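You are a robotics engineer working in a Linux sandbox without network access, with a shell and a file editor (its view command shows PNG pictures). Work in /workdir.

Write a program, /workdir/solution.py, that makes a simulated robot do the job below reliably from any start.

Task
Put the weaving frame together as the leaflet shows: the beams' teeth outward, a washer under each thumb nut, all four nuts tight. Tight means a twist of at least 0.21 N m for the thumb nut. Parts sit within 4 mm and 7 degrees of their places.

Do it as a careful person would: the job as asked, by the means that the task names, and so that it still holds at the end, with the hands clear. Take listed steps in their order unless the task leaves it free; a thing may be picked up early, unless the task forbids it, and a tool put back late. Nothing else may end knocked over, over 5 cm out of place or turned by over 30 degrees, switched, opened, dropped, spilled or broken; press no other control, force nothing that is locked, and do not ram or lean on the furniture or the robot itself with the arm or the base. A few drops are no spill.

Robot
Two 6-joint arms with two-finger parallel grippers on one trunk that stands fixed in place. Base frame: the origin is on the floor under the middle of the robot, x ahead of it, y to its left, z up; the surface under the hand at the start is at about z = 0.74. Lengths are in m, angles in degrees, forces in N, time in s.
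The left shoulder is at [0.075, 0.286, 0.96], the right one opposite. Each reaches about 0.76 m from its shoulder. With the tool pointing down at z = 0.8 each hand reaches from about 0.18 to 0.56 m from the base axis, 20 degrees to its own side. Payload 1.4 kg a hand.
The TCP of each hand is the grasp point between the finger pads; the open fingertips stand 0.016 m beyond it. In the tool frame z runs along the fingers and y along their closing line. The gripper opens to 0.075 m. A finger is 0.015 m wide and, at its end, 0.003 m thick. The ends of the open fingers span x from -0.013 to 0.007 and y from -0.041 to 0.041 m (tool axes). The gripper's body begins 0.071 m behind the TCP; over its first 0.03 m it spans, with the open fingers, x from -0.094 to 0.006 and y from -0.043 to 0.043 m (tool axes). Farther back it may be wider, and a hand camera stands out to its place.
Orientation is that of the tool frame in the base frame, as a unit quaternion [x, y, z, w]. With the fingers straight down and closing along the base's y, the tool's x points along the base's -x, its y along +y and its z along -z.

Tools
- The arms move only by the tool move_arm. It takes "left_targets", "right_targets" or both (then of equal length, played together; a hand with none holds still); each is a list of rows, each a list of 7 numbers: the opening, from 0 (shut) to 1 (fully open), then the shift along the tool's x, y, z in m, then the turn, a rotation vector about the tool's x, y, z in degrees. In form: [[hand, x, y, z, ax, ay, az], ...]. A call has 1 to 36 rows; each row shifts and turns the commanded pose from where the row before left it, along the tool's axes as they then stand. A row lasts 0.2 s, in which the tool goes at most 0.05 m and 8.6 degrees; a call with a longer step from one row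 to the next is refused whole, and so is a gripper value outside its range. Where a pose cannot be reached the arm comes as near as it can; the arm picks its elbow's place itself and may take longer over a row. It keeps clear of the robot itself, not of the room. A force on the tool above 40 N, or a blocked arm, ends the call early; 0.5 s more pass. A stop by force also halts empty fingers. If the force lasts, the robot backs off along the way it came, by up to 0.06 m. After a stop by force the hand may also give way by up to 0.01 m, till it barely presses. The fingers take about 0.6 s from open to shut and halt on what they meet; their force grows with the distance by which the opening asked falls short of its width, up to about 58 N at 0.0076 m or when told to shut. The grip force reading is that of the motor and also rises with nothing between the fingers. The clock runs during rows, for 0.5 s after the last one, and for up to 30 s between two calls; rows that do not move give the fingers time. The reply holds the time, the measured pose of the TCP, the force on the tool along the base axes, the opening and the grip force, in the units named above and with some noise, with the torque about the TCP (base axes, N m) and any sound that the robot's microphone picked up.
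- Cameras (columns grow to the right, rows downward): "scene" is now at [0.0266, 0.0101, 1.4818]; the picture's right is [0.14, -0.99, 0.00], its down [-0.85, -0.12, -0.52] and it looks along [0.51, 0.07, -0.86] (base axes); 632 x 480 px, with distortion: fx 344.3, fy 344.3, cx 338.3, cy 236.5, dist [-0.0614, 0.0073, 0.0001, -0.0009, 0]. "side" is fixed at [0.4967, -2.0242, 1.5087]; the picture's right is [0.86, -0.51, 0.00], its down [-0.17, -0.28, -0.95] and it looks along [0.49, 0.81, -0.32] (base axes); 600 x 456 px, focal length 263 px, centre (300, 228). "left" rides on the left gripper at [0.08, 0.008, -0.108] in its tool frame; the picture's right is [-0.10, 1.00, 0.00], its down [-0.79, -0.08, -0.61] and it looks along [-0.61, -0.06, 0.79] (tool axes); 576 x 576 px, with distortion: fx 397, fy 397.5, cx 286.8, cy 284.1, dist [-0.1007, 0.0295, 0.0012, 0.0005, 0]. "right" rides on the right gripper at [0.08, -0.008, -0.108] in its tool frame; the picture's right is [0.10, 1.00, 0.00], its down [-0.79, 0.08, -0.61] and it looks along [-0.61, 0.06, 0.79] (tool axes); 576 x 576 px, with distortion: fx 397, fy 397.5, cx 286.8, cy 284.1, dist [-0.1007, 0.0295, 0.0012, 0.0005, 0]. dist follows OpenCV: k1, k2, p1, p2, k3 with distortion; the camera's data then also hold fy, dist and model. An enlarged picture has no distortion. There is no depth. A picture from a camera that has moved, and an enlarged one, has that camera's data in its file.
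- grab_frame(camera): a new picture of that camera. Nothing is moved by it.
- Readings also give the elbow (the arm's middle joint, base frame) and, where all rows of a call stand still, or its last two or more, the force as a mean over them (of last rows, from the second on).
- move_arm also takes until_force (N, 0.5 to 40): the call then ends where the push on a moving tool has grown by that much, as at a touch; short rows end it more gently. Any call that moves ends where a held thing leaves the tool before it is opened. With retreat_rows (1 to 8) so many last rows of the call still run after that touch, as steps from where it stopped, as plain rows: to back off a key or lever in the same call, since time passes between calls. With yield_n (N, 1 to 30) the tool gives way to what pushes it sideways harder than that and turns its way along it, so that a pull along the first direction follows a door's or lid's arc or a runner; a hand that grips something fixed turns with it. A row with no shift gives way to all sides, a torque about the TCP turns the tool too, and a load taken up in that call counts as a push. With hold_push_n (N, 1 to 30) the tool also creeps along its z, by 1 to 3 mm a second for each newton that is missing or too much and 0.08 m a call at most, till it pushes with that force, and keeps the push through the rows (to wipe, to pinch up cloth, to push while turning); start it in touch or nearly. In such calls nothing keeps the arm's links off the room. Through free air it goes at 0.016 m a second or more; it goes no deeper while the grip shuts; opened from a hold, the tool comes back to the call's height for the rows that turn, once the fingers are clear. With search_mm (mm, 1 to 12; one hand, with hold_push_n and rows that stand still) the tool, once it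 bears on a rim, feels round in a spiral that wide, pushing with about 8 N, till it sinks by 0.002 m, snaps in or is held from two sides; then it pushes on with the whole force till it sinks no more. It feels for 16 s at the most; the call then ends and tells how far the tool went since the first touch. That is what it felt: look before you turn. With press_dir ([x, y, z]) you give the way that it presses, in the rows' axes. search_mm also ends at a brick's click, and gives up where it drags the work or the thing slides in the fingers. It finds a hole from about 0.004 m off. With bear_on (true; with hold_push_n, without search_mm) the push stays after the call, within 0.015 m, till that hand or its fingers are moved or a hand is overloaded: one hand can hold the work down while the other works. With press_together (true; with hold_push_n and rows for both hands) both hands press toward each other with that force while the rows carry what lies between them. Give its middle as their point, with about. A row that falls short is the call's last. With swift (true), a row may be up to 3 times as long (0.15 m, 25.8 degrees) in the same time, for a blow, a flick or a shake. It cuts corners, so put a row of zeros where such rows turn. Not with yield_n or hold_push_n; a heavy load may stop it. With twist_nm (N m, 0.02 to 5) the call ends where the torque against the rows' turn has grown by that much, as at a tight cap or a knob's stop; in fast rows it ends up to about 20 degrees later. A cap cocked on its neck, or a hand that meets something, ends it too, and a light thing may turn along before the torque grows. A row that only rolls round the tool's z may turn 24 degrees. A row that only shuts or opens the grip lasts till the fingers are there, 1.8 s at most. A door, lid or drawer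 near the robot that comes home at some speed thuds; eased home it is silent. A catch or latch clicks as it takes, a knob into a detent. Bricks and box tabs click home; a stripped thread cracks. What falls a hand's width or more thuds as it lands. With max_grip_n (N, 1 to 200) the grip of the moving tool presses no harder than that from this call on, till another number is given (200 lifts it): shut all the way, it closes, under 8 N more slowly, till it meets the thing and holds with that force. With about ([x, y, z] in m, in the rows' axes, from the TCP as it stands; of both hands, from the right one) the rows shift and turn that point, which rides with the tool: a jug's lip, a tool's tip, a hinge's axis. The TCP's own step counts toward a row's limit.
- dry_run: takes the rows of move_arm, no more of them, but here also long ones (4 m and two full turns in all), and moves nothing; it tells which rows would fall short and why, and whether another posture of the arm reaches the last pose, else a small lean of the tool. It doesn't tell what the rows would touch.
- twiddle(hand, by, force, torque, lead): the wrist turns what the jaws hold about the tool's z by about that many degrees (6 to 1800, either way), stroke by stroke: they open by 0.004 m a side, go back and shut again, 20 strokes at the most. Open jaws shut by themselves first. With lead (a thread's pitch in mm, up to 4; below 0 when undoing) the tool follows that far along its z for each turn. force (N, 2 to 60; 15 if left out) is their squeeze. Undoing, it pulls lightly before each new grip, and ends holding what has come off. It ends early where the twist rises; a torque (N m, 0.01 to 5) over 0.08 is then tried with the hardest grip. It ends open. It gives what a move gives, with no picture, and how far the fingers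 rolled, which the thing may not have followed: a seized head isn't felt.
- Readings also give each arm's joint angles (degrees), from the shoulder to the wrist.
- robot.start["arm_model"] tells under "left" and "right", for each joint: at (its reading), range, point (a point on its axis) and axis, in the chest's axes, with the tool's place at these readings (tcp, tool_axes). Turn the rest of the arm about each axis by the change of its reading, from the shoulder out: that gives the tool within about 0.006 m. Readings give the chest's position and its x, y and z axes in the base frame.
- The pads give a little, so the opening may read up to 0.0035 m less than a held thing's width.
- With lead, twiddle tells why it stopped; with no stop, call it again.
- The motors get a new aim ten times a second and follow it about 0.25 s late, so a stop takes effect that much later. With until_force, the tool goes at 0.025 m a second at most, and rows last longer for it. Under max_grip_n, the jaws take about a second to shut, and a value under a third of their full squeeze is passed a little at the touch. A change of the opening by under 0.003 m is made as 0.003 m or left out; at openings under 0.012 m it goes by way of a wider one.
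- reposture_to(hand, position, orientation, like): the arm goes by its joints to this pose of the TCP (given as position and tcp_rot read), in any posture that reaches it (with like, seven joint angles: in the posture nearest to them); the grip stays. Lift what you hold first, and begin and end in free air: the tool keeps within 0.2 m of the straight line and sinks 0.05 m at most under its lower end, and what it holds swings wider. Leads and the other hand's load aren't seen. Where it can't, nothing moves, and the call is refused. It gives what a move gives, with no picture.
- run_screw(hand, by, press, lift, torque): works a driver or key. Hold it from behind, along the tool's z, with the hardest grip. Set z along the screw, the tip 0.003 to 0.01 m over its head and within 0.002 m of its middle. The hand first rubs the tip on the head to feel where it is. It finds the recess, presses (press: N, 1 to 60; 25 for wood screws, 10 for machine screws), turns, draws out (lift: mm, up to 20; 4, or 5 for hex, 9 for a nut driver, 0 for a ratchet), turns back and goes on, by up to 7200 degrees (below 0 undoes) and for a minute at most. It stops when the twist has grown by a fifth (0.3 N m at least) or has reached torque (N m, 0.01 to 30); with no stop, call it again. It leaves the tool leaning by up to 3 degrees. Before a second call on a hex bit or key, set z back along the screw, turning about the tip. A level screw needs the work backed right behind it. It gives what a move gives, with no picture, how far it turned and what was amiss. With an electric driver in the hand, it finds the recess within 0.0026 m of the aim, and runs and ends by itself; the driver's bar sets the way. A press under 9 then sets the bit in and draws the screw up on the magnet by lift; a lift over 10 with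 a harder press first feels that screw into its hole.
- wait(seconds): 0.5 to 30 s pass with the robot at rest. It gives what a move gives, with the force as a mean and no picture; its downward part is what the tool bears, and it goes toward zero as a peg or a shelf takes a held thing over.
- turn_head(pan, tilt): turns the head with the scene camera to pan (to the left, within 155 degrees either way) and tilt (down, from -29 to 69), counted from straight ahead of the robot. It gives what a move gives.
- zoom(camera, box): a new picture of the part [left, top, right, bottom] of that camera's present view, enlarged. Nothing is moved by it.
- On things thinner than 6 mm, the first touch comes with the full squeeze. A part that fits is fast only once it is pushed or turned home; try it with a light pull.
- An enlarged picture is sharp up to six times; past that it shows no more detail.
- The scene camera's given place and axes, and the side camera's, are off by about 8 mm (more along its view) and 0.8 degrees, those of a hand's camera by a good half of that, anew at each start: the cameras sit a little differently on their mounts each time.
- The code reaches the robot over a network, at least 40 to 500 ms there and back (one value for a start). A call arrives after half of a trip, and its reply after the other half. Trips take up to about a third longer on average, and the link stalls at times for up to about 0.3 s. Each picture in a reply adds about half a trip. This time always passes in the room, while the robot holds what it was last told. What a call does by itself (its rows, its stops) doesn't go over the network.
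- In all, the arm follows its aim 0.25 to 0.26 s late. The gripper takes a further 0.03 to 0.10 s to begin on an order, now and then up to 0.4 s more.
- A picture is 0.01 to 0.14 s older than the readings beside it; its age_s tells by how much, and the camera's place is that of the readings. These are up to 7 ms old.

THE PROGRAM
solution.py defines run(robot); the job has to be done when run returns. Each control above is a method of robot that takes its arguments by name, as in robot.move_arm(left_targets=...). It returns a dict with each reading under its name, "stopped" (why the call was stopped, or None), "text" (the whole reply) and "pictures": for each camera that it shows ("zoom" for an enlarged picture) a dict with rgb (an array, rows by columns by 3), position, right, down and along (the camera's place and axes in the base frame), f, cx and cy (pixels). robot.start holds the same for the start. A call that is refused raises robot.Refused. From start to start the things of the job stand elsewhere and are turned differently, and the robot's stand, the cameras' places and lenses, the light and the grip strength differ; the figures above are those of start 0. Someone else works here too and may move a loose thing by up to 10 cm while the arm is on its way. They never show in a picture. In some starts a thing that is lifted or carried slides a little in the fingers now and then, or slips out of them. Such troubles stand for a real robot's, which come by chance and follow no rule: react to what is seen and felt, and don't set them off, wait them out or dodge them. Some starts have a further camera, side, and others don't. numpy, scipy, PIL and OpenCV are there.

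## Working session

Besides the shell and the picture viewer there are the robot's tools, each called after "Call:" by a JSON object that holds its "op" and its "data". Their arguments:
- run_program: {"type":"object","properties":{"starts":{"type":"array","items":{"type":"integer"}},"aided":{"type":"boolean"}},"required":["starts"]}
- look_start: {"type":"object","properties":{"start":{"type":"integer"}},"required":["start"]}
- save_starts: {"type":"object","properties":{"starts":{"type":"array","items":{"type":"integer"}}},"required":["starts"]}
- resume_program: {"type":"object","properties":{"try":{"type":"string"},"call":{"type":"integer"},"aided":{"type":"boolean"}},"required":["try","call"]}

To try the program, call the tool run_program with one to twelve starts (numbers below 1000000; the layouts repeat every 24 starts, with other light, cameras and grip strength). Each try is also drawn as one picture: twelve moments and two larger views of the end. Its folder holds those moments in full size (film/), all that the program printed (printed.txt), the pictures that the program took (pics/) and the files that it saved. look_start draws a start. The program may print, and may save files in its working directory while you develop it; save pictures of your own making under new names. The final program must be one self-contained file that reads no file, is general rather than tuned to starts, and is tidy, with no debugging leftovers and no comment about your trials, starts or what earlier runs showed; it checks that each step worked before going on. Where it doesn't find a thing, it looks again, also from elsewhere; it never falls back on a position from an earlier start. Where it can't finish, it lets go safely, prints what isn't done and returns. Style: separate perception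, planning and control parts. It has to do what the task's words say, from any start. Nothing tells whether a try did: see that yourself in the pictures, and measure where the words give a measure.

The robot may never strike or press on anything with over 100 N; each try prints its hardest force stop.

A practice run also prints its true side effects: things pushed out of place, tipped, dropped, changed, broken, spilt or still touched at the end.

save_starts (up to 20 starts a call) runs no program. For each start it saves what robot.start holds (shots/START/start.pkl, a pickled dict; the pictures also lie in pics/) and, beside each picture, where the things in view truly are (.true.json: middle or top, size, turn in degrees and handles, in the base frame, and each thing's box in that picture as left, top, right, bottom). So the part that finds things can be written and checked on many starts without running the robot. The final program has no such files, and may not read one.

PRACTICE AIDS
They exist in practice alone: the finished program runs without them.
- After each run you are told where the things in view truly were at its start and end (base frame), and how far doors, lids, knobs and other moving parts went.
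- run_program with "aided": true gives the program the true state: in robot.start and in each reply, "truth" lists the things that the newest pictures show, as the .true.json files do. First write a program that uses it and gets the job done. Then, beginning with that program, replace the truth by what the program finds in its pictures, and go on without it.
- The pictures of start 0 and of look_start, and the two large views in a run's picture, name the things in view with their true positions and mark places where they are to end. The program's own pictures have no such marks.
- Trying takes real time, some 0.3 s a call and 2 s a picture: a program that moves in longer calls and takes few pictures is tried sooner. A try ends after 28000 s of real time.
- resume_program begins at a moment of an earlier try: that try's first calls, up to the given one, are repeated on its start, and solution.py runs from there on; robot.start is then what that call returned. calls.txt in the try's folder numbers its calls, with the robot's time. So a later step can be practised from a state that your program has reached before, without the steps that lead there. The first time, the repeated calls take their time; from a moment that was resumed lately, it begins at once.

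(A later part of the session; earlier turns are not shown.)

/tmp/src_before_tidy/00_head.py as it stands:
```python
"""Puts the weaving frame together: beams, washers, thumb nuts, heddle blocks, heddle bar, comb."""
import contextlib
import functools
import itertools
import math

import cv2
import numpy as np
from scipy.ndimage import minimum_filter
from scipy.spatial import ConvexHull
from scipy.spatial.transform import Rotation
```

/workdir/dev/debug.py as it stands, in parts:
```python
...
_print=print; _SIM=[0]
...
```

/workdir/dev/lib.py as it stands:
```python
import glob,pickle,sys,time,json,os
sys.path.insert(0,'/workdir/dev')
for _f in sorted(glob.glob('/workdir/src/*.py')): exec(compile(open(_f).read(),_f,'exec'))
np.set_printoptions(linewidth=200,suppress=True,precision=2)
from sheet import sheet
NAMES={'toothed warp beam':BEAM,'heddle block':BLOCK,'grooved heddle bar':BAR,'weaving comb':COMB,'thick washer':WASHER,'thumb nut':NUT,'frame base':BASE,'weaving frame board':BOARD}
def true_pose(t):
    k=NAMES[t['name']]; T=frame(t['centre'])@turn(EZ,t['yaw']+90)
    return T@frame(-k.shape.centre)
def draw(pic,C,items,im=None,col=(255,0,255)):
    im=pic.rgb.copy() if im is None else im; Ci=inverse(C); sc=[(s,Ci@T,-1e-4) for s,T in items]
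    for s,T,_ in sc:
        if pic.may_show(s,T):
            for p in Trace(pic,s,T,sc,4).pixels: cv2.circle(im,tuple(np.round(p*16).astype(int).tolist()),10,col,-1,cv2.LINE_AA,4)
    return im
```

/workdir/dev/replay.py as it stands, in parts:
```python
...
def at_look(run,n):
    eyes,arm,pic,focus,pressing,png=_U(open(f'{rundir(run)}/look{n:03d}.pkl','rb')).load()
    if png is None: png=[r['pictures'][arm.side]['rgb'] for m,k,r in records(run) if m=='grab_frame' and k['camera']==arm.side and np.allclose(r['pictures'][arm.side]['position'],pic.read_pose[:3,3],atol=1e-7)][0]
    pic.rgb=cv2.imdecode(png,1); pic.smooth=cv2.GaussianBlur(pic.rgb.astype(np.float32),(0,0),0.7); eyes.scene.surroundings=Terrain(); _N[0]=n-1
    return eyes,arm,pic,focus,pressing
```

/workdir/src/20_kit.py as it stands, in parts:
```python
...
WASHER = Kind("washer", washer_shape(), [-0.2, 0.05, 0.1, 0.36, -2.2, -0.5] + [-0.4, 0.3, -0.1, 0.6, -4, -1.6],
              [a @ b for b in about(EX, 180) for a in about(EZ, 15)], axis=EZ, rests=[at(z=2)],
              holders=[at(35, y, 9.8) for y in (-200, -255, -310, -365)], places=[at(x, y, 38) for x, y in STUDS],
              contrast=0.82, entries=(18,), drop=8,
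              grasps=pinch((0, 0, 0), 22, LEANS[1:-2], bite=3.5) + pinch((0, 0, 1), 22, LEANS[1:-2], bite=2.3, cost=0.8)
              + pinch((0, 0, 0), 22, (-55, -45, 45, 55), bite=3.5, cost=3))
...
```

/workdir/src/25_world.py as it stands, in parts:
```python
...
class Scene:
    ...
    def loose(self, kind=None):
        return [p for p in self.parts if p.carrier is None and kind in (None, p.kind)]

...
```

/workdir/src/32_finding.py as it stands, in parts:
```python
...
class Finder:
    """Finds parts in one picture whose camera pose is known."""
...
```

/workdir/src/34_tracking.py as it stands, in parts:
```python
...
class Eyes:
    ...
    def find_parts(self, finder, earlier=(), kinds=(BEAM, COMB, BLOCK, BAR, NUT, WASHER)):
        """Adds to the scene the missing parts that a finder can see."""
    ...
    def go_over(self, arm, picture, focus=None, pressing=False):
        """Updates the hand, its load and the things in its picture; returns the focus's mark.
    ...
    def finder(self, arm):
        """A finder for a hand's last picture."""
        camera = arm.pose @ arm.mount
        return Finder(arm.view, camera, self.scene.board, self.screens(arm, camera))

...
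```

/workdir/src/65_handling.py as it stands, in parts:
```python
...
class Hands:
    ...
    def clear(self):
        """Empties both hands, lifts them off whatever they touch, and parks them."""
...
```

```bash
cd /workdir; export OMP_NUM_THREADS=1 OPENBLAS_NUM_THREADS=1; tail -8 dev/replay.py; cat > dev/t17.py <<'E'
# t17.py RUN FROM TO: candidates for washers in the hand pictures of a search
exec(open('/workdir/dev/replay.py').read())
S=Finder.search; C=[]
def search(self,*a): r=S(self,*a); C.extend(r); return r
Finder.search=search
run=sys.argv[1]
for n in range(int(sys.argv[2]),int(sys.argv[3])+1):
    e,arm,pic,focus,pr=at_look(run,n)[:5]; e.scene.doubted=[]; C.clear()
    if focus is not None: continue
    try: e.go_over(arm,pic,focus,pr)
    except Setback: continue
    e.scene.parts=[p for p in e.scene.parts if p.kind is not WASHER or p.place is not None]; t=time.time()
    e.find_parts(e.finder(arm),kinds=[WASHER])
    _print(n,'%.0fs'%(time.time()-t),[np.round(p.middle*1000).astype(int).tolist() for p in e.scene.loose(WASHER)],*[f"{m:.2f}{'~'*(not b.level)}{np.round(b.middle*1000).astype(int)}" for m,b in sorted(C,key=lambda x:-x[0])[:3] if m>.45])
E
for s in 16 17; do grep -E "^\[[0-9]+\] [lr][0-9]+" runs/036_start$s/log.txt | grep -v " m " | awk '{printf "%s ",$2}'; echo; done
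```

```text
        return g
def at_snap(run,call,upto=10**9):
    r=Replay(run,call,upto); Proxy(r); h=restore(f'{rundir(run)}/snap{call:04d}.pkl'); r.arms=h.arms; return h
def at_look(run,n):
    eyes,arm,pic,focus,pressing,png=_U(open(f'{rundir(run)}/look{n:03d}.pkl','rb')).load()
    if png is None: png=[r['pictures'][arm.side]['rgb'] for m,k,r in records(run) if m=='grab_frame' and k['camera']==arm.side and np.allclose(r['pictures'][arm.side]['position'],pic.read_pose[:3,3],atol=1e-7)][0]
    pic.rgb=cv2.imdecode(png,1); pic.smooth=cv2.GaussianBlur(pic.rgb.astype(np.float32),(0,0),0.7); eyes.scene.surroundings=Terrain(); _N[0]=n-1
    return eyes,arm,pic,focus,pressing
l1 l2 l3 l4 l5 r6 r7 r8 r9 r10 r92 r93 r94 r95 r96 r97 l98 r99 r100 r101 r102 r103 r104 r105 r106 r107 l108 l109 l110 l111 l112 l113 r114 r115 r116 r117 r118 r119 r120 r121 r122 r123 r124 l125 l126 l127 l128 l129 l130 r131 r132 l133 l134 r135 r136 r137 r138 r139 r140 l141 l142 l143 l144 l145 l146 r147 r148 l149 l150 r151 r152 r153 r154 r155 r156 l157 l158 l159 
l1 l2 l3 l4 l5 r6 r7 r8 r9 r10 r81 r82 r83 r84 l85 l86 l87 l88 l89 l90 l91 l92 r93 r94 r96 r97 r98 r99 l100 l101 l102 l103 l104 l105 l106 l107 r108 r109 l110 l111 r113 r115 r116 r117 r118 r119 l120 l121 l123 l124 l125 l126 l127 r128 r129 r130 r131 r132 r133 r134 r135 r136 l137 l138 l139 l140 l141 l142 l143 l144 r145 r146 l147 l148 r149 r150 r151 r152 l153 l154 l155 l156 l157 l158 l159 l160 r161 r162 l163 l164 r165 r166 r167 
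```

```bash
cd /workdir; ls; ls src dev | head -80; wc -l src/*.py
```

```text
dev
pics
runs
shots
solution.py
src
start0
dev:
L
R
__pycache__
adverse.pkl
advsave.py
all14
all15
all7
ba.py
barends.py
bp.py
build.sh
c1.py
cal11.pkl
cal2.pkl
cal5.pkl
cal9.pkl
calls.py
crop.py
debug.py
ed.py
f1.py
f2.py
fake.py
g1.py
k0.py
lib.py
m1.pkl
m1.py
m2.pkl
m2.py
m3.py
m4.py
m5.py
m6.py
m7.py
m8.py
main1.py
margins.py
marks
marks.py
mc.py
mc2.py
meas.py
mos.py
mounts.py
mounts2.py
movedbase.py
plot.py
presses.py
raw.py
relook.py
replay.py
rerun.py
reshape.py
resnap.py
resume.txt
resurvey.py
s1.py
scenes
sheet.py
slid.py
spot.py
surveys.pkl
t1.py
t10.py
t11.py
t12.py
t13.py
t14.py
t15.py
t16.py
t17.py
t2.py
t3.py
t4.py
t5.py
t6.py
t7.py
    16 src/00_head.py
   197 src/10_geometry.py
   230 src/20_kit.py
   141 src/25_world.py
   316 src/30_vision.py
   244 src/32_finding.py
   270 src/34_tracking.py
   152 src/40_kinematics.py
   374 src/50_planning.py
    94 src/60_control.py
   261 src/65_handling.py
   134 src/67_screwing.py
   100 src/70_job.py
  2529 total
```

```bash
cd /workdir; cat src/00_head.py src/10_geometry.py src/20_kit.py src/25_world.py
```

```text
"""Puts the weaving frame together: beams, washers, thumb nuts, heddle blocks, heddle bar, comb.

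Perception fits the edges of the kit's shapes to the pictures. That gives the parts' poses, and where the hands
truly are. Planning chooses arms, grasps, stopovers and paths on a height map. Control carries the moves out and
checks each by eye or by feel. After a setback the job goes on from a fresh look over the bench.
"""
import contextlib
import functools
import itertools
import math

import cv2
import numpy as np
from scipy.ndimage import minimum_filter
from scipy.spatial import ConvexHull
from scipy.spatial.transform import Rotation
# ======================================================================================
# Geometry
# ======================================================================================
MM = 0.001
EX, EY, EZ = np.eye(3)


def unit(v):
    v = np.asarray(v, float)
    return v / np.maximum(np.linalg.norm(v, axis=-1, keepdims=True), 1e-12)


def rot(vector):
    """Rotation matrix of a rotation vector (radians)."""
    return cv2.Rodrigues(np.asarray(vector, float))[0]


def rot_vector(R):
    return Rotation.from_matrix(R).as_rotvec()


def frame(position=(0, 0, 0), R=None):
    T = np.eye(4)
    T[:3, 3] = position
    if R is not None:
        T[:3, :3] = R
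    return T


def turn(axis, degrees):
    return frame(R=rot(unit(axis) * math.radians(degrees)))


def inverse(T):
    return frame(-T[:3, :3].T @ T[:3, 3], T[:3, :3].T)


def apply(T, points):
    return np.asarray(points, float) @ T[:3, :3].T + T[:3, 3]


def placed(poses, points):
    """Points (m, 3) of a frame, for each of its poses (n, 4, 4)."""
    return points @ poses[:, :3, :3].transpose(0, 2, 1) + poses[:, None, :3, 3]


def shifted(T, shift):
    return frame(T[:3, 3] + shift, T[:3, :3])


def turned_about(T, point, vector):
    """The pose T turned about a point by a rotation vector, both given in T's parent frame."""
    R = rot(vector)
    return frame(point + R @ (T[:3, 3] - point), R @ T[:3, :3])


def nudged(T, step):
    """The pose T after a step: shift, then turn about its own origin, in the parent's axes."""
    return frame(T[:3, 3] + step[:3], rot(step[3:]) @ T[:3, :3])


def step_between(A, B):
    """The step that takes pose A to pose B."""
    return np.r_[B[:3, 3] - A[:3, 3], rot_vector(B[:3, :3] @ A[:3, :3].T)]


def gap(A, B):
    """Distance (m) and angle (degrees) between two poses."""
    step = step_between(A, B)
    return np.linalg.norm(step[:3]), math.degrees(np.linalg.norm(step[3:]))


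def between(A, B, share):
    return nudged(A, step_between(A, B) * share)


def angle_between(u, v):
    return math.degrees(math.acos(np.clip(unit(u) @ unit(v), -1, 1)))


def aligning(u, v):
    """Rotation vector of the shortest turn that takes direction u to direction v."""
    axis = np.cross(unit(u), unit(v))
    return unit(axis) * math.atan2(np.linalg.norm(axis), unit(u) @ unit(v))


def heading(v):
    return math.degrees(math.atan2(v[1], v[0]))


def wrapped(degrees, period=360.0):
    return (degrees + period / 2) % period - period / 2


def skew(v):
    return np.array([[0, -v[2], v[1]], [v[2], 0, -v[0]], [-v[1], v[0], 0]])


def rectangle(x0, x1, y0, y1):
    return np.array([[x0, y0], [x1, y0], [x1, y1], [x0, y1]], float)


def polygon(radius, corners, centre=(0, 0), phase=0.0):
    a = (np.arange(corners) + phase) * 2 * math.pi / corners
    return np.c_[np.cos(a), np.sin(a)] * radius + centre


class Solid:
    """A convex body, as its corners and the planes (normal, offset) that bound it."""

    def __init__(self, corners):
        self.corners = np.asarray(corners, float)
        planes = ConvexHull(self.corners).equations
        self.planes = planes[np.unique(np.round(planes, 6), axis=0, return_index=True)[1]]
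        self.centre = (self.corners.min(0) + self.corners.max(0)) / 2
        self.radius = np.linalg.norm(self.corners - self.centre, axis=1).max()

    def distance(self, points):
        """Lower bound of each point's distance from the solid; negative inside."""
        return (points @ self.planes[:, :3].T + self.planes[:, 3]).max(1)

    def blocks(self, points, eye, grow):
        """Which lines of sight from the points to the eye pass through the solid."""
        at_point = points @ self.planes[:, :3].T + self.planes[:, 3] - grow
        at_eye = self.planes[:, :3] @ eye + self.planes[:, 3] - grow
        fall = at_point - at_eye
        cross = at_point / np.where(np.abs(fall) < 1e-12, 1e-12, fall)
        enter = np.where(fall >= 0, cross, 0).max(1)
        leave = np.where(fall < 0, cross, 1).min(1)
        return np.maximum(enter, 0) < np.minimum(leave, 1)


class Shape:
    """A rigid shape: edges to be matched in pictures, and convex solids that hide and collide.

    Its builders take millimetres. An edge has two ends, the normals of its two faces, a weight,
    and a kind: a CREASE shows with either face, a ROUND one only on the outline.
    """
    CREASE, ROUND = 0, 1

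    def __init__(self):
        self.solids, self._edges, self._teeth = [], [], []

    def edge(self, a, b, first, second, kind=CREASE, weight=1.0):
        if weight > 0:
            self._edges.append(np.r_[np.asarray(a) * MM, np.asarray(b) * MM, first, second, kind, weight])

    def solid(self, corners):
        self.solids.append(Solid(np.asarray(corners, float) * MM))

    def prism(self, outline, z0, z1, axes=np.eye(3), kind=CREASE, weights=(1, 1, 1), solid=True, ends=CREASE):
        """An outline (anticlockwise) drawn out along z; weights are for its foot, side and top edges."""
        low = np.c_[outline, np.full(len(outline), z0)] @ axes.T
        high = np.c_[outline, np.full(len(outline), z1)] @ axes.T
        up = axes[:, 2]
        sides = unit(np.cross(np.roll(low, -1, 0) - low, up))
        for i in range(len(outline)):
            j = (i + 1) % len(outline)
            self.edge(low[i], low[j], sides[i], -up, ends, weights[0])
            self.edge(low[i], high[i], sides[i], sides[i - 1], kind, weights[1])
            self.edge(high[i], high[j], sides[i], up, ends, weights[2])
        if solid:
            self.solid(np.r_[low, high])

    def box(self, x0, x1, y0, y1, z0, z1, weights=(1, 1, 1)):
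        self.prism(rectangle(x0, x1, y0, y1), z0, z1, weights=weights)

    def cylinder(self, radius, z0, z1, centre=(0, 0), axes=np.eye(3), weights=(1, 1, 1), ends=CREASE):
        self.prism(polygon(radius, 36, centre), z0, z1, axes, self.ROUND, weights, False, ends)
        outline = polygon(radius, 12, centre)
        self.solid(np.r_[np.c_[outline, np.full(12, z0)], np.c_[outline, np.full(12, z1)]] @ axes.T)

    def teeth(self, middles, half_width, *extent, weights):
        """A row of boxes along x. One is easily taken for another, so they only count in a close fit."""
        first = len(self._edges)
        for x in middles:
            self.box(x - half_width, x + half_width, *extent, weights)
        self._teeth += range(first, len(self._edges))

    def rim(self, outline, z, facing=1, weight=1.0):
        """The rim of a hole in a face that looks up or down."""
        points = np.c_[outline, np.full(len(outline), z)]
        for a, b in zip(points, np.roll(points, -1, 0)):
            self.edge(a, b, EZ * facing, EZ * facing, weight=weight)

    def finished(self):
        table = np.array(self._edges).reshape(-1, 14)
        self.a, self.b, self.first, self.second = (table[:, i:i + 3] for i in (0, 3, 6, 9))
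        self.round, self.weight = table[:, 12] == self.ROUND, table[:, 13]
        self.distinct = ~np.isin(np.arange(len(table)), self._teeth)
        self.corners = np.concatenate([s.corners for s in self.solids])
        self.centre = (self.corners.min(0) + self.corners.max(0)) / 2
        self.radius = np.linalg.norm(self.corners - self.centre, axis=1).max()
        return self

    def distance(self, points):
        return np.min([s.distance(points) for s in self.solids], axis=0)
# ======================================================================================
# The kit and the gripper: shapes, places in the finished frame, and ways to hold each part
# ======================================================================================
ALONG_X = np.array([[0, 0, 1.0], [1, 0, 0], [0, 1, 0]])   # an outline in (y, z), drawn out along x
DOWN = np.diag([-1.0, 1.0, -1.0])                         # fingers down, camera toward the robot
BOARD_HALF = np.array([0.1545, 0.4191])
BOARD_THICKNESS = 0.009
FINGER_END = np.array([[6.5, -16], [6, 16], [-4, 16], [-36, -16]])   # its inner face, tool x and z, mm


def at(x=0.0, y=0.0, z=0.0, yaw=0.0):
    """A pose from millimetres and degrees."""
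    return frame(np.array([x, y, z]) * MM) @ turn(EZ, yaw)


def board_shape():
    s = Shape()
    s.box(-154.5, 154.5, -419.1, 419.1, -9, 0, (0.3, 0.3, 1))
    s.box(88, 132, -395, -175, 0, 16, (0.3, 1, 1))
    for y in (-200, -270):
        s.rim(rectangle(103.4, 116.6, y - 6.6, y + 6.6), 16)
    s.box(31, 39, -382, -182.5, 0, 7.8, (0.3, 1, 1))
    for side in (-1, 1):
        s.box(side * 45 - 5, side * 45 + 5, 180, 297, 0, 10, (0.3, 1, 1))
        for y in (205, 275):
            s.box(side * 90 - 4, side * 90 + 4, y - 4, y + 4, 0, 10, (0, 0, 0))
        s.box(side * 78 - 4, side * 78 + 4, 334.5, 365.5, 0, 11, (0.3, 0.5, 0.5))
        for y in (336.7, 355.6):
            s.box(side * 78 - 4, side * 78 + 4, y, y + 7.7, 11, 19, (0, 0.5, 0.5))
    return s


def base_shape():
    s = Shape()
    half = [[-88, -130], [-62, -130], [-62, 24], [62, 24], [62, -130], [88, -130]]
    rest = [[88, 130], [62, 130], [62, 56], [-62, 56], [-62, 130], [-88, 130]]
    s.prism(np.array(half + rest, float), 0, 20, weights=(0.3, 1, 1), solid=False)
    s.box(-88, 88, 24, 56, 0, 20, (0, 0, 0))
    s.rim(rectangle(-15.6, 15.6, 35.5, 44.5), 20)
    for x in (-75, 75):
        s.box(x - 13, x + 13, -130, 130, 0, 20, (0, 0, 0))
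        s.rim(rectangle(x - 6.45, x + 6.45, -36.45, -23.55), 20)
        for y in (-110, 110):
            s.cylinder(3, 20, 53, (x, y), weights=(0, 1, 0.3))
    return s


def beam_shape():
    s = Shape()
    s.box(-97.8, 97.8, -12.9, 12.9, 0, 16, (0.5, 1, 1))
    for x in (-75, 75):
        s.rim(polygon(3.65, 24, (x, 0)), 16, weight=2)
    s.teeth(range(-56, 57, 8), 1.9, -22.8, -12, 8.4, 16, weights=(0.3, 0.3, 0.5))
    return s


def washer_shape():
    s = Shape()
    s.cylinder(11, -2, 2, weights=(0.7, 1, 1))
    s.rim(polygon(3.6, 24), 2)
    s.rim(polygon(3.6, 24), -2, facing=-1)
    return s


def nut_shape():
    s = Shape()
    s.prism(polygon(15, 12), 5, 14, weights=(0.7, 0.3, 1))
    s.cylinder(8, 0, 5, weights=(0.5, 0.3, 0))
    s.rim(polygon(3.2, 24), 14, weight=2)
    s.rim(polygon(3.2, 24), 0, facing=-1, weight=2)
    return s


def block_shape():
    s = Shape()
    outline = [[-15, 12], [15, 12], [15, 46], [5.75, 46], [5.75, 32], [-5.75, 32], [-5.75, 46], [-15, 46]]
    s.prism(np.array(outline, float), -10, 10, ALONG_X, solid=False)
    s.box(-10, 10, -15, 15, 12, 32, (0, 0, 0))
    s.box(-10, 10, -15, -5.75, 12, 46, (0, 0, 0))
    s.box(-10, 10, 5.75, 15, 12, 46, (0, 0, 0))
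    s.box(-5.9, 5.9, -5.9, 5.9, 0, 13, (0.3, 1, 0))
    return s


def bar_shape():
    s = Shape()
    s.cylinder(10.7, -63, 63, axes=ALONG_X, weights=(1, 0.6, 1), ends=s.ROUND)   # its grooves look like creases
    s.cylinder(5, -94, 94, axes=ALONG_X, weights=(2, 0.6, 2))
    return s


def comb_shape():
    s = Shape()
    s.box(-13, 13, -2, 2, 0, 2, (0, 0, 0))
    s.box(-15, 15, -3.8, 3.8, 1.8, 42, (1, 1, 0))
    s.box(-25.5, 25.5, -3.8, 3.8, 41, 51)
    s.teeth(range(-16, 17, 8), 1.65, -2.8, 2.8, 50, 74, weights=(0, 0.5, 0.5))
    for x in (-24, 24):
        s.box(x - 1.65, x + 1.65, -2.8, 2.8, 50, 74, (0, 0.5, 0.5))
    return s


@functools.lru_cache(maxsize=None)
def gripper_shape(opening_mm):
    """The hand in the tool frame: the ends of both fingers first, then the rest."""
    s = Shape()
    inner = opening_mm / 2
    sections = [(16, -4, 6, 2.6), (-16, -36, 6.5, 6.5), (-60, -88, 7, 20)]   # z, x from, x to, thickness
    for pair in (sections[:2], sections[1:]):
        for side in (-1, 1):
            s.solid([[x, side * (inner + y), z] for z, *xs, thick in pair for x in xs for y in (0, thick)])
    reach = max(inner + 22, 50)
    s.box(-95, 9, -reach, reach, -110, -60, (0, 0, 0))
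    s.cylinder(40, -205, -110, (-44, 0), weights=(0, 0, 0))
    return s.finished()


def pinch(point, width, tilts, closing=EY, pad=None, bite=None, cost=0.0):
    """Grasps (tool pose in the part's frame, width, cost) about a point of the part, tilted about the closing line.

    The point comes to a given spot of the pads, or to their middle at `bite` above their lowest corner.
    """
    grasps = []
    for tilt in tilts:
        lean = turn(EY, -tilt)
        spot = pad
        if bite is not None:
            outline = apply(lean, np.insert(FINGER_END, 1, 0, axis=1))[:, [0, 2]]
            level = outline[:, 1].max() - bite
            cuts = [a + (b - a) * (level - a[1]) / (b[1] - a[1]) for a, b in zip(outline, np.roll(outline, -1, 0))
                    if (a[1] > level) != (b[1] > level)]
            spot = apply(inverse(lean), np.insert(np.mean(cuts, 0), 1, 0))[[0, 2]]
        axes = frame(np.array(point) * MM, np.c_[np.cross(closing, -EZ), closing, -EZ])
        grasps.append((axes @ lean @ at(-spot[0], 0, -spot[1]), width * MM, cost))
    return grasps


def touches(tilts):
    """Tool poses in which the shut fingers' lowest point is at the origin."""
    return np.array([pose for pose, _, _ in pinch((0, 0, 0), 0, tilts, bite=0.1)])


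class Kind:
    """What all parts of one sort have in common.

    Colours are ranges of log(red/green), log(blue/green) and log(green), with the board's colour as white:
    its own colour first, then what it looks like with a sheen.
    """

    def __init__(self, name, shape, colours=(), spins=(np.eye(4),), rests=(np.eye(4),), grasps=(), holders=(),
                 places=(), entries=(0,), thread=0, drop=0, axis=None, keys=((0, 0, 0),), contrast=0.6):
        self.name, self.shape = name, shape.finished()
        self.colours = np.array(colours, float).reshape(-1, 3, 2)
        self.contrast = contrast       # the share of its edges that a picture usually shows
        self.spins = np.array(spins)   # turns that leave it looking the same
        self.axis = axis               # of a round part
        self.rests = rests             # how it can lie on a flat top at z = 0
        self.holders = holders         # where the board has a seat for it, in the board's frame
        self.places = places           # where it belongs, in the base's frame
        self.entries = np.array(entries) * MM   # how far above its place it meets a stud, a step or a socket
        self.thread = thread * MM               # how far it has to be screwed down
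        self.drop = drop * MM                   # from how high it may be let go, if the fingertips reach under it
        self.keys = np.array(keys) * MM         # its points that have to meet the studs or sockets
        self.grasps, self.widths, self.costs = (np.array([grasp[i] for grasp in grasps]) for i in range(3))

    def nearest(self, pose, like, flats=False):
        """Of the poses that look the same as `pose`, the one nearest to `like`; a nut's flats count if asked for."""
        if self.axis is not None and not flats:
            axis, other = pose[:3, :3] @ self.axis, like[:3, :3] @ self.axis
            if axis @ other < 0 and (self.spins[:, :3, :3] @ self.axis @ self.axis).min() < 0:
                axis = -axis
            return frame(pose[:3, 3], rot(aligning(other, axis)) @ like[:3, :3])
        poses = pose @ self.spins
        return poses[np.einsum("nij,ij->n", poses[:, :3, :3], like[:3, :3]).argmax()]

    def headings(self, rest, step):
        """The headings, a step apart, at which it looks different when it lies in some way."""
        if self.axis is not None and abs(rest[2, :3] @ self.axis) > 0.5:
            return np.arange(0, 360 / len(self.spins), step)
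        return np.arange(0, 180 if len(self.spins) > 1 and abs(rest[2, 2]) > 0.5 else 360, step)


def about(axis, step):
    return [turn(axis, angle) for angle in range(0, 360, step)]


LEANS = (-20, -10, 0, 10, 20, 28, 35, 42, 48)
ALL_ROUND = [lean + quarter * 90 for quarter in range(-2, 2) for lean in (0, 12, 24, 35, 45, 55, 66, 78)]
FLAT = turn(EZ, 15)[:3, 1]   # the normal of one of a nut's flats
NUT_OVER = at(z=14) @ turn(EX, 180)
STUDS = [(75, 110), (75, -110), (-75, 110), (-75, -110)]
BOARD = Kind("board", board_shape())
BASE = Kind("base", base_shape(), [0.04, 0.22, -0.32, -0.05, -1.2, 0.1], holders=[at(10)], contrast=0.82)
BEAM = Kind("beam", beam_shape(), [0.24, 0.65, -0.6, -0.04, -1.9, 0],
            holders=[at(0, 205, 10), at(0, 275, 10)], places=[at(0, -110, 20), at(0, 110, 20, 180)],
            contrast=0.85, entries=(34, 16), keys=[(75, 0, 0), (-75, 0, 0)],
            grasps=[g for side in (1, -1) for g in pinch((0, -5, 10), 35.7, LEANS, EY * side, bite=8)])
WASHER = Kind("washer", washer_shape(), [-0.2, 0.05, 0.1, 0.36, -2.2, -0.5] + [-0.4, 0.3, -0.1, 0.6, -4, -1.6],
              [a @ b for b in about(EX, 180) for a in about(EZ, 15)], axis=EZ, rests=[at(z=2)],
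              holders=[at(35, y, 9.8) for y in (-200, -255, -310, -365)], places=[at(x, y, 38) for x, y in STUDS],
              contrast=0.82, entries=(18,), drop=8,
              grasps=pinch((0, 0, 0), 22, LEANS[1:-2], bite=3.5) + pinch((0, 0, 1), 22, LEANS[1:-2], bite=2.3, cost=0.8)
              + pinch((0, 0, 0), 22, (-55, -45, 45, 55), bite=3.5, cost=3))
NUT = Kind("nut", nut_shape(),
           [-0.2, 0.35, -1.6, -0.34, -1.6, 0.6] + [-0.3, 0, -0.5, -0.14, 0, 0.6] + [-0.3, -0.06, 0.16, 0.4, 0, 0.6],
           about(EZ, 30), axis=EZ, rests=[at(), at(z=14.5) @ turn(EY, 90) @ turn(EZ, 15), NUT_OVER],
           places=[at(x, y, 40) for x, y in STUDS], entries=(14,), thread=6,
           grasps=pinch((0, 0, 9.5), 29, LEANS, FLAT, bite=6.5)
           + pinch((0, 0, 9.5), 29, LEANS[2:], FLAT, bite=4.5, cost=2)
           + pinch((0, 0, 9.5), 30, LEANS[2:], bite=5, cost=3)
           + pinch((0, 0, 9.5), 29, (-90, -66, -55, -45, -35, 55, 66, 90), FLAT, pad=(1, 12), cost=2)
           + [(NUT_OVER @ pose, *rest) for pose, *rest in pinch((0, 0, 7), 29, (0, 20, 35, 45, 50), FLAT, bite=5.5)])
BLOCK = Kind("block", block_shape(),
             [-2, -0.48, 0, 0.4, -2, 0.3] + [-0.6, -0.28, 0.18, 0.35, -0.25, 0.3], about(EZ, 180),
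             rests=[at(), at(z=10) @ turn(EY, 90), at(z=15) @ turn(EX, 90), at(z=46) @ turn(EX, 180)],
             holders=[at(110, -200, 4), at(110, -270, 4)], places=[at(75, -30, 8), at(-75, -30, 8)], entries=(12,),
             grasps=pinch((0, 0, 28), 30, ALL_ROUND, pad=(1, 10)) + pinch((0, 0, 26), 20, ALL_ROUND, EX, pad=(1, 10))
             + pinch((0, 0, 28), 30, ALL_ROUND, pad=(1, 18.5), cost=1)
             + pinch((0, 0, 24), 20, [tilt for tilt in ALL_ROUND if abs(tilt) > 40], EX, pad=(1, 21), cost=1))
BAR = Kind("bar", bar_shape(), [0.13, 0.5, -0.3, 0.1, -2.3, -0.45],
           [a @ b for a in about(EX, 15) for b in about(EZ, 180)], axis=EX, rests=[at(z=11)],
           holders=[at(0, 350, 16)], places=[at(0, -30, 45)], entries=(14,), keys=[(75, 0, 0), (-75, 0, 0)],
           grasps=pinch((0, 0, 0), 22, LEANS, bite=7))
COMB = Kind("comb", comb_shape(), [0.5, 2, -0.1, 0.4, -2.6, -0.3], about(EZ, 180),
            rests=[at(), at(z=3.7) @ turn(EX, 90)], holders=[at(110, -360, 3)], places=[at(0, 40, 5)],
            entries=(15,), keys=[(15, 0, 0), (-15, 0, 0)],
            grasps=pinch((0, 0, 46), 7.4, LEANS, pad=(0, 8), cost=1) + [
                g for pad in ((1, 10), (4, 14.2), (-2.5, 14.2))
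                for g in pinch((0, 0, 46), 51, ALL_ROUND[5:-4], EX, pad=pad)])
STEPS = (BEAM, WASHER, NUT, BLOCK, BAR, COMB)   # in the leaflet's order
# ======================================================================================
# What is known of the bench: bodies and the height of everything
# ======================================================================================
BOARD_TOP = 0.749
BENCH_TOP = BOARD_TOP - BOARD_THICKNESS


def spread_of(shift_mm, turn_degrees):
    """The covariance of a pose from standard deviations, one for all axes or one for each."""
    return np.diag(np.r_[np.broadcast_to(shift_mm, 3) * MM, np.radians(np.broadcast_to(turn_degrees, 3))] ** 2)


def lying_spread(shift_mm, yaw_degrees):
    """The covariance of a pose that is known to lie flat at a known height."""
    return spread_of((shift_mm, shift_mm, 0.05), (0.03, 0.03, yaw_degrees))


class Body:
    """One real thing. It lies loose, or a carrier (an arm, the base) has it at a pose in its own frame."""

    def __init__(self, kind, pose, level=True):
        self.kind, self.carrier, self.local, self.level = kind, None, pose, level
        self.spread = lying_spread(1, 1.5) if level else spread_of(1.5, 4)
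        self.place = None   # which of its kind's places it fills
        self.tight = False

    @property
    def pose(self):
        return self.local if self.carrier is None else self.carrier.pose @ self.local

    @property
    def middle(self):
        return apply(self.pose, self.kind.shape.centre)

    def put(self, pose, carrier=None):
        self.carrier, self.local = carrier, pose if carrier is None else inverse(carrier.pose) @ pose

    def set_loose(self):
        self.put(self.pose)
        self.place, self.tight = None, False


class Terrain:
    """A map of the heights over the bench."""
    CELL = 1.5 * MM
    CORNER, SIZE = np.array([-0.05, -0.95]), (800, 1300)

    def __init__(self, heights=None):
        self.heights = np.full(self.SIZE, BENCH_TOP, np.float32) if heights is None else heights

    @classmethod
    def columns(cls, shape, T):
        """For each solid of a shape: the cells that it covers, and its lowest and highest points there."""
        for solid in shape.solids:
            corners = (apply(T, solid.corners)[:, :2] - cls.CORNER) / cls.CELL
            low, high = np.maximum(corners.min(0), 0), np.minimum(corners.max(0) + 1, cls.SIZE)
            cells = np.mgrid[int(low[0]):max(int(high[0]), 0), int(low[1]):max(int(high[1]), 0)].reshape(2, -1).T
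            normals = solid.planes[:, :3] @ T[:3, :3].T
            rise = np.where(np.abs(normals[:, 2]) < 1e-6, 1e-6, normals[:, 2])
            z = (normals @ T[:3, 3] - solid.planes[:, 3] - (cells * cls.CELL + cls.CORNER) @ normals[:, :2].T) / rise
            bottom, top = z[:, rise < 0].max(1), z[:, rise > 0].min(1)
            yield cells[bottom < top], bottom[bottom < top], top[bottom < top]

    @classmethod
    def underside(cls, shape, T):
        return np.concatenate([np.c_[cells * cls.CELL + cls.CORNER, low] for cells, low, _ in cls.columns(shape, T)])

    def with_bodies(self, bodies):
        heights = self.heights.copy()
        for body in bodies:
            for cells, _, top in self.columns(body.kind.shape, body.pose):
                heights[tuple(cells.T)] = np.maximum(heights[tuple(cells.T)], top)
        return Terrain(heights)

    def grown(self, margin):
        """The map with everything wider by a margin, or narrower if that is negative."""
        size = 2 * int(round(abs(margin) / self.CELL)) + 1
        kernel = cv2.getStructuringElement(cv2.MORPH_ELLIPSE, (size, size))
        return Terrain((cv2.dilate if margin > 0 else cv2.erode)(self.heights, kernel))

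    def height(self, points):
        cells = np.round((points[..., :2] - self.CORNER) / self.CELL).astype(int)
        return self.heights[np.clip(cells[..., 0], 0, self.SIZE[0] - 1), np.clip(cells[..., 1], 0, self.SIZE[1] - 1)]

    def clearance(self, points):
        """How far the lowest of some points (..., n, 3) stays above the map."""
        return (points[..., 2] - self.height(points)).min(-1)


class Scene:
    """The board, the base and the parts as last seen, and what else stands on the bench."""

    def __init__(self):
        self.board = self.base = None
        self.parts = []
        self.surroundings = Terrain()
        self.doubted = []   # sightings that have come to nothing: (kind, middle)

    def loose(self, kind=None):
        return [p for p in self.parts if p.carrier is None and kind in (None, p.kind)]

    def seated(self, kind=None):
        return [p for p in self.parts if p.place is not None and kind in (None, p.kind)]

    def vacant(self, kind):
        return [i for i in range(len(kind.places)) if all(p.place != i for p in self.seated(kind))]

    def place_pose(self, kind, place):
        return self.base.pose @ kind.places[place]

    def missing(self, kind):
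        return len(kind.places) - sum(part.kind is kind for part in self.parts)

    def doubt(self, part):
        self.doubted.append((part.kind, part.middle))

    def seat(self, part):
        """Counts a part as seated if it is seen to sit in a vacant place; returns whether it does."""
        kind = part.kind
        for place in self.vacant(kind):
            sideways, heights, angle = offset_from(kind, part.pose, self.place_pose(kind, place))
            upright = angle < max(5, math.degrees(2.5 * MM / kind.shape.radius))
            if upright and sideways < 3.5 * MM and -6 * MM < heights.min() and heights.max() < kind.thread + 2.5 * MM:
                seen = inverse(self.base.pose) @ kind.nearest(part.pose, self.place_pose(kind, place))
                height = kind.places[place][2, 3] + np.clip(heights.max(), 0, kind.thread)
                flats = inverse(self.base.pose) @ part.pose if kind is NUT else seen
                part.carrier, part.local = self.base, at(*seen[:2, 3] / MM, height / MM, heading(flats[:3, 0]))
                part.place, part.level = place, False
                return True
        return False

    def terrain(self, without=()):
        bodies = [self.board, self.base] + self.loose() + self.seated()
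        return self.surroundings.with_bodies([b for b in bodies if b is not None and b not in without])


def offset_from(kind, pose, goal):
    """How far a part is from a goal: its key points' largest distance sideways, their heights, its angle."""
    goal = kind.nearest(goal, pose)
    apart = apply(pose, kind.keys) - apply(goal, kind.keys)
    return np.linalg.norm(apart[:, :2], axis=1).max(), apart[:, 2], gap(pose, goal)[1]
```

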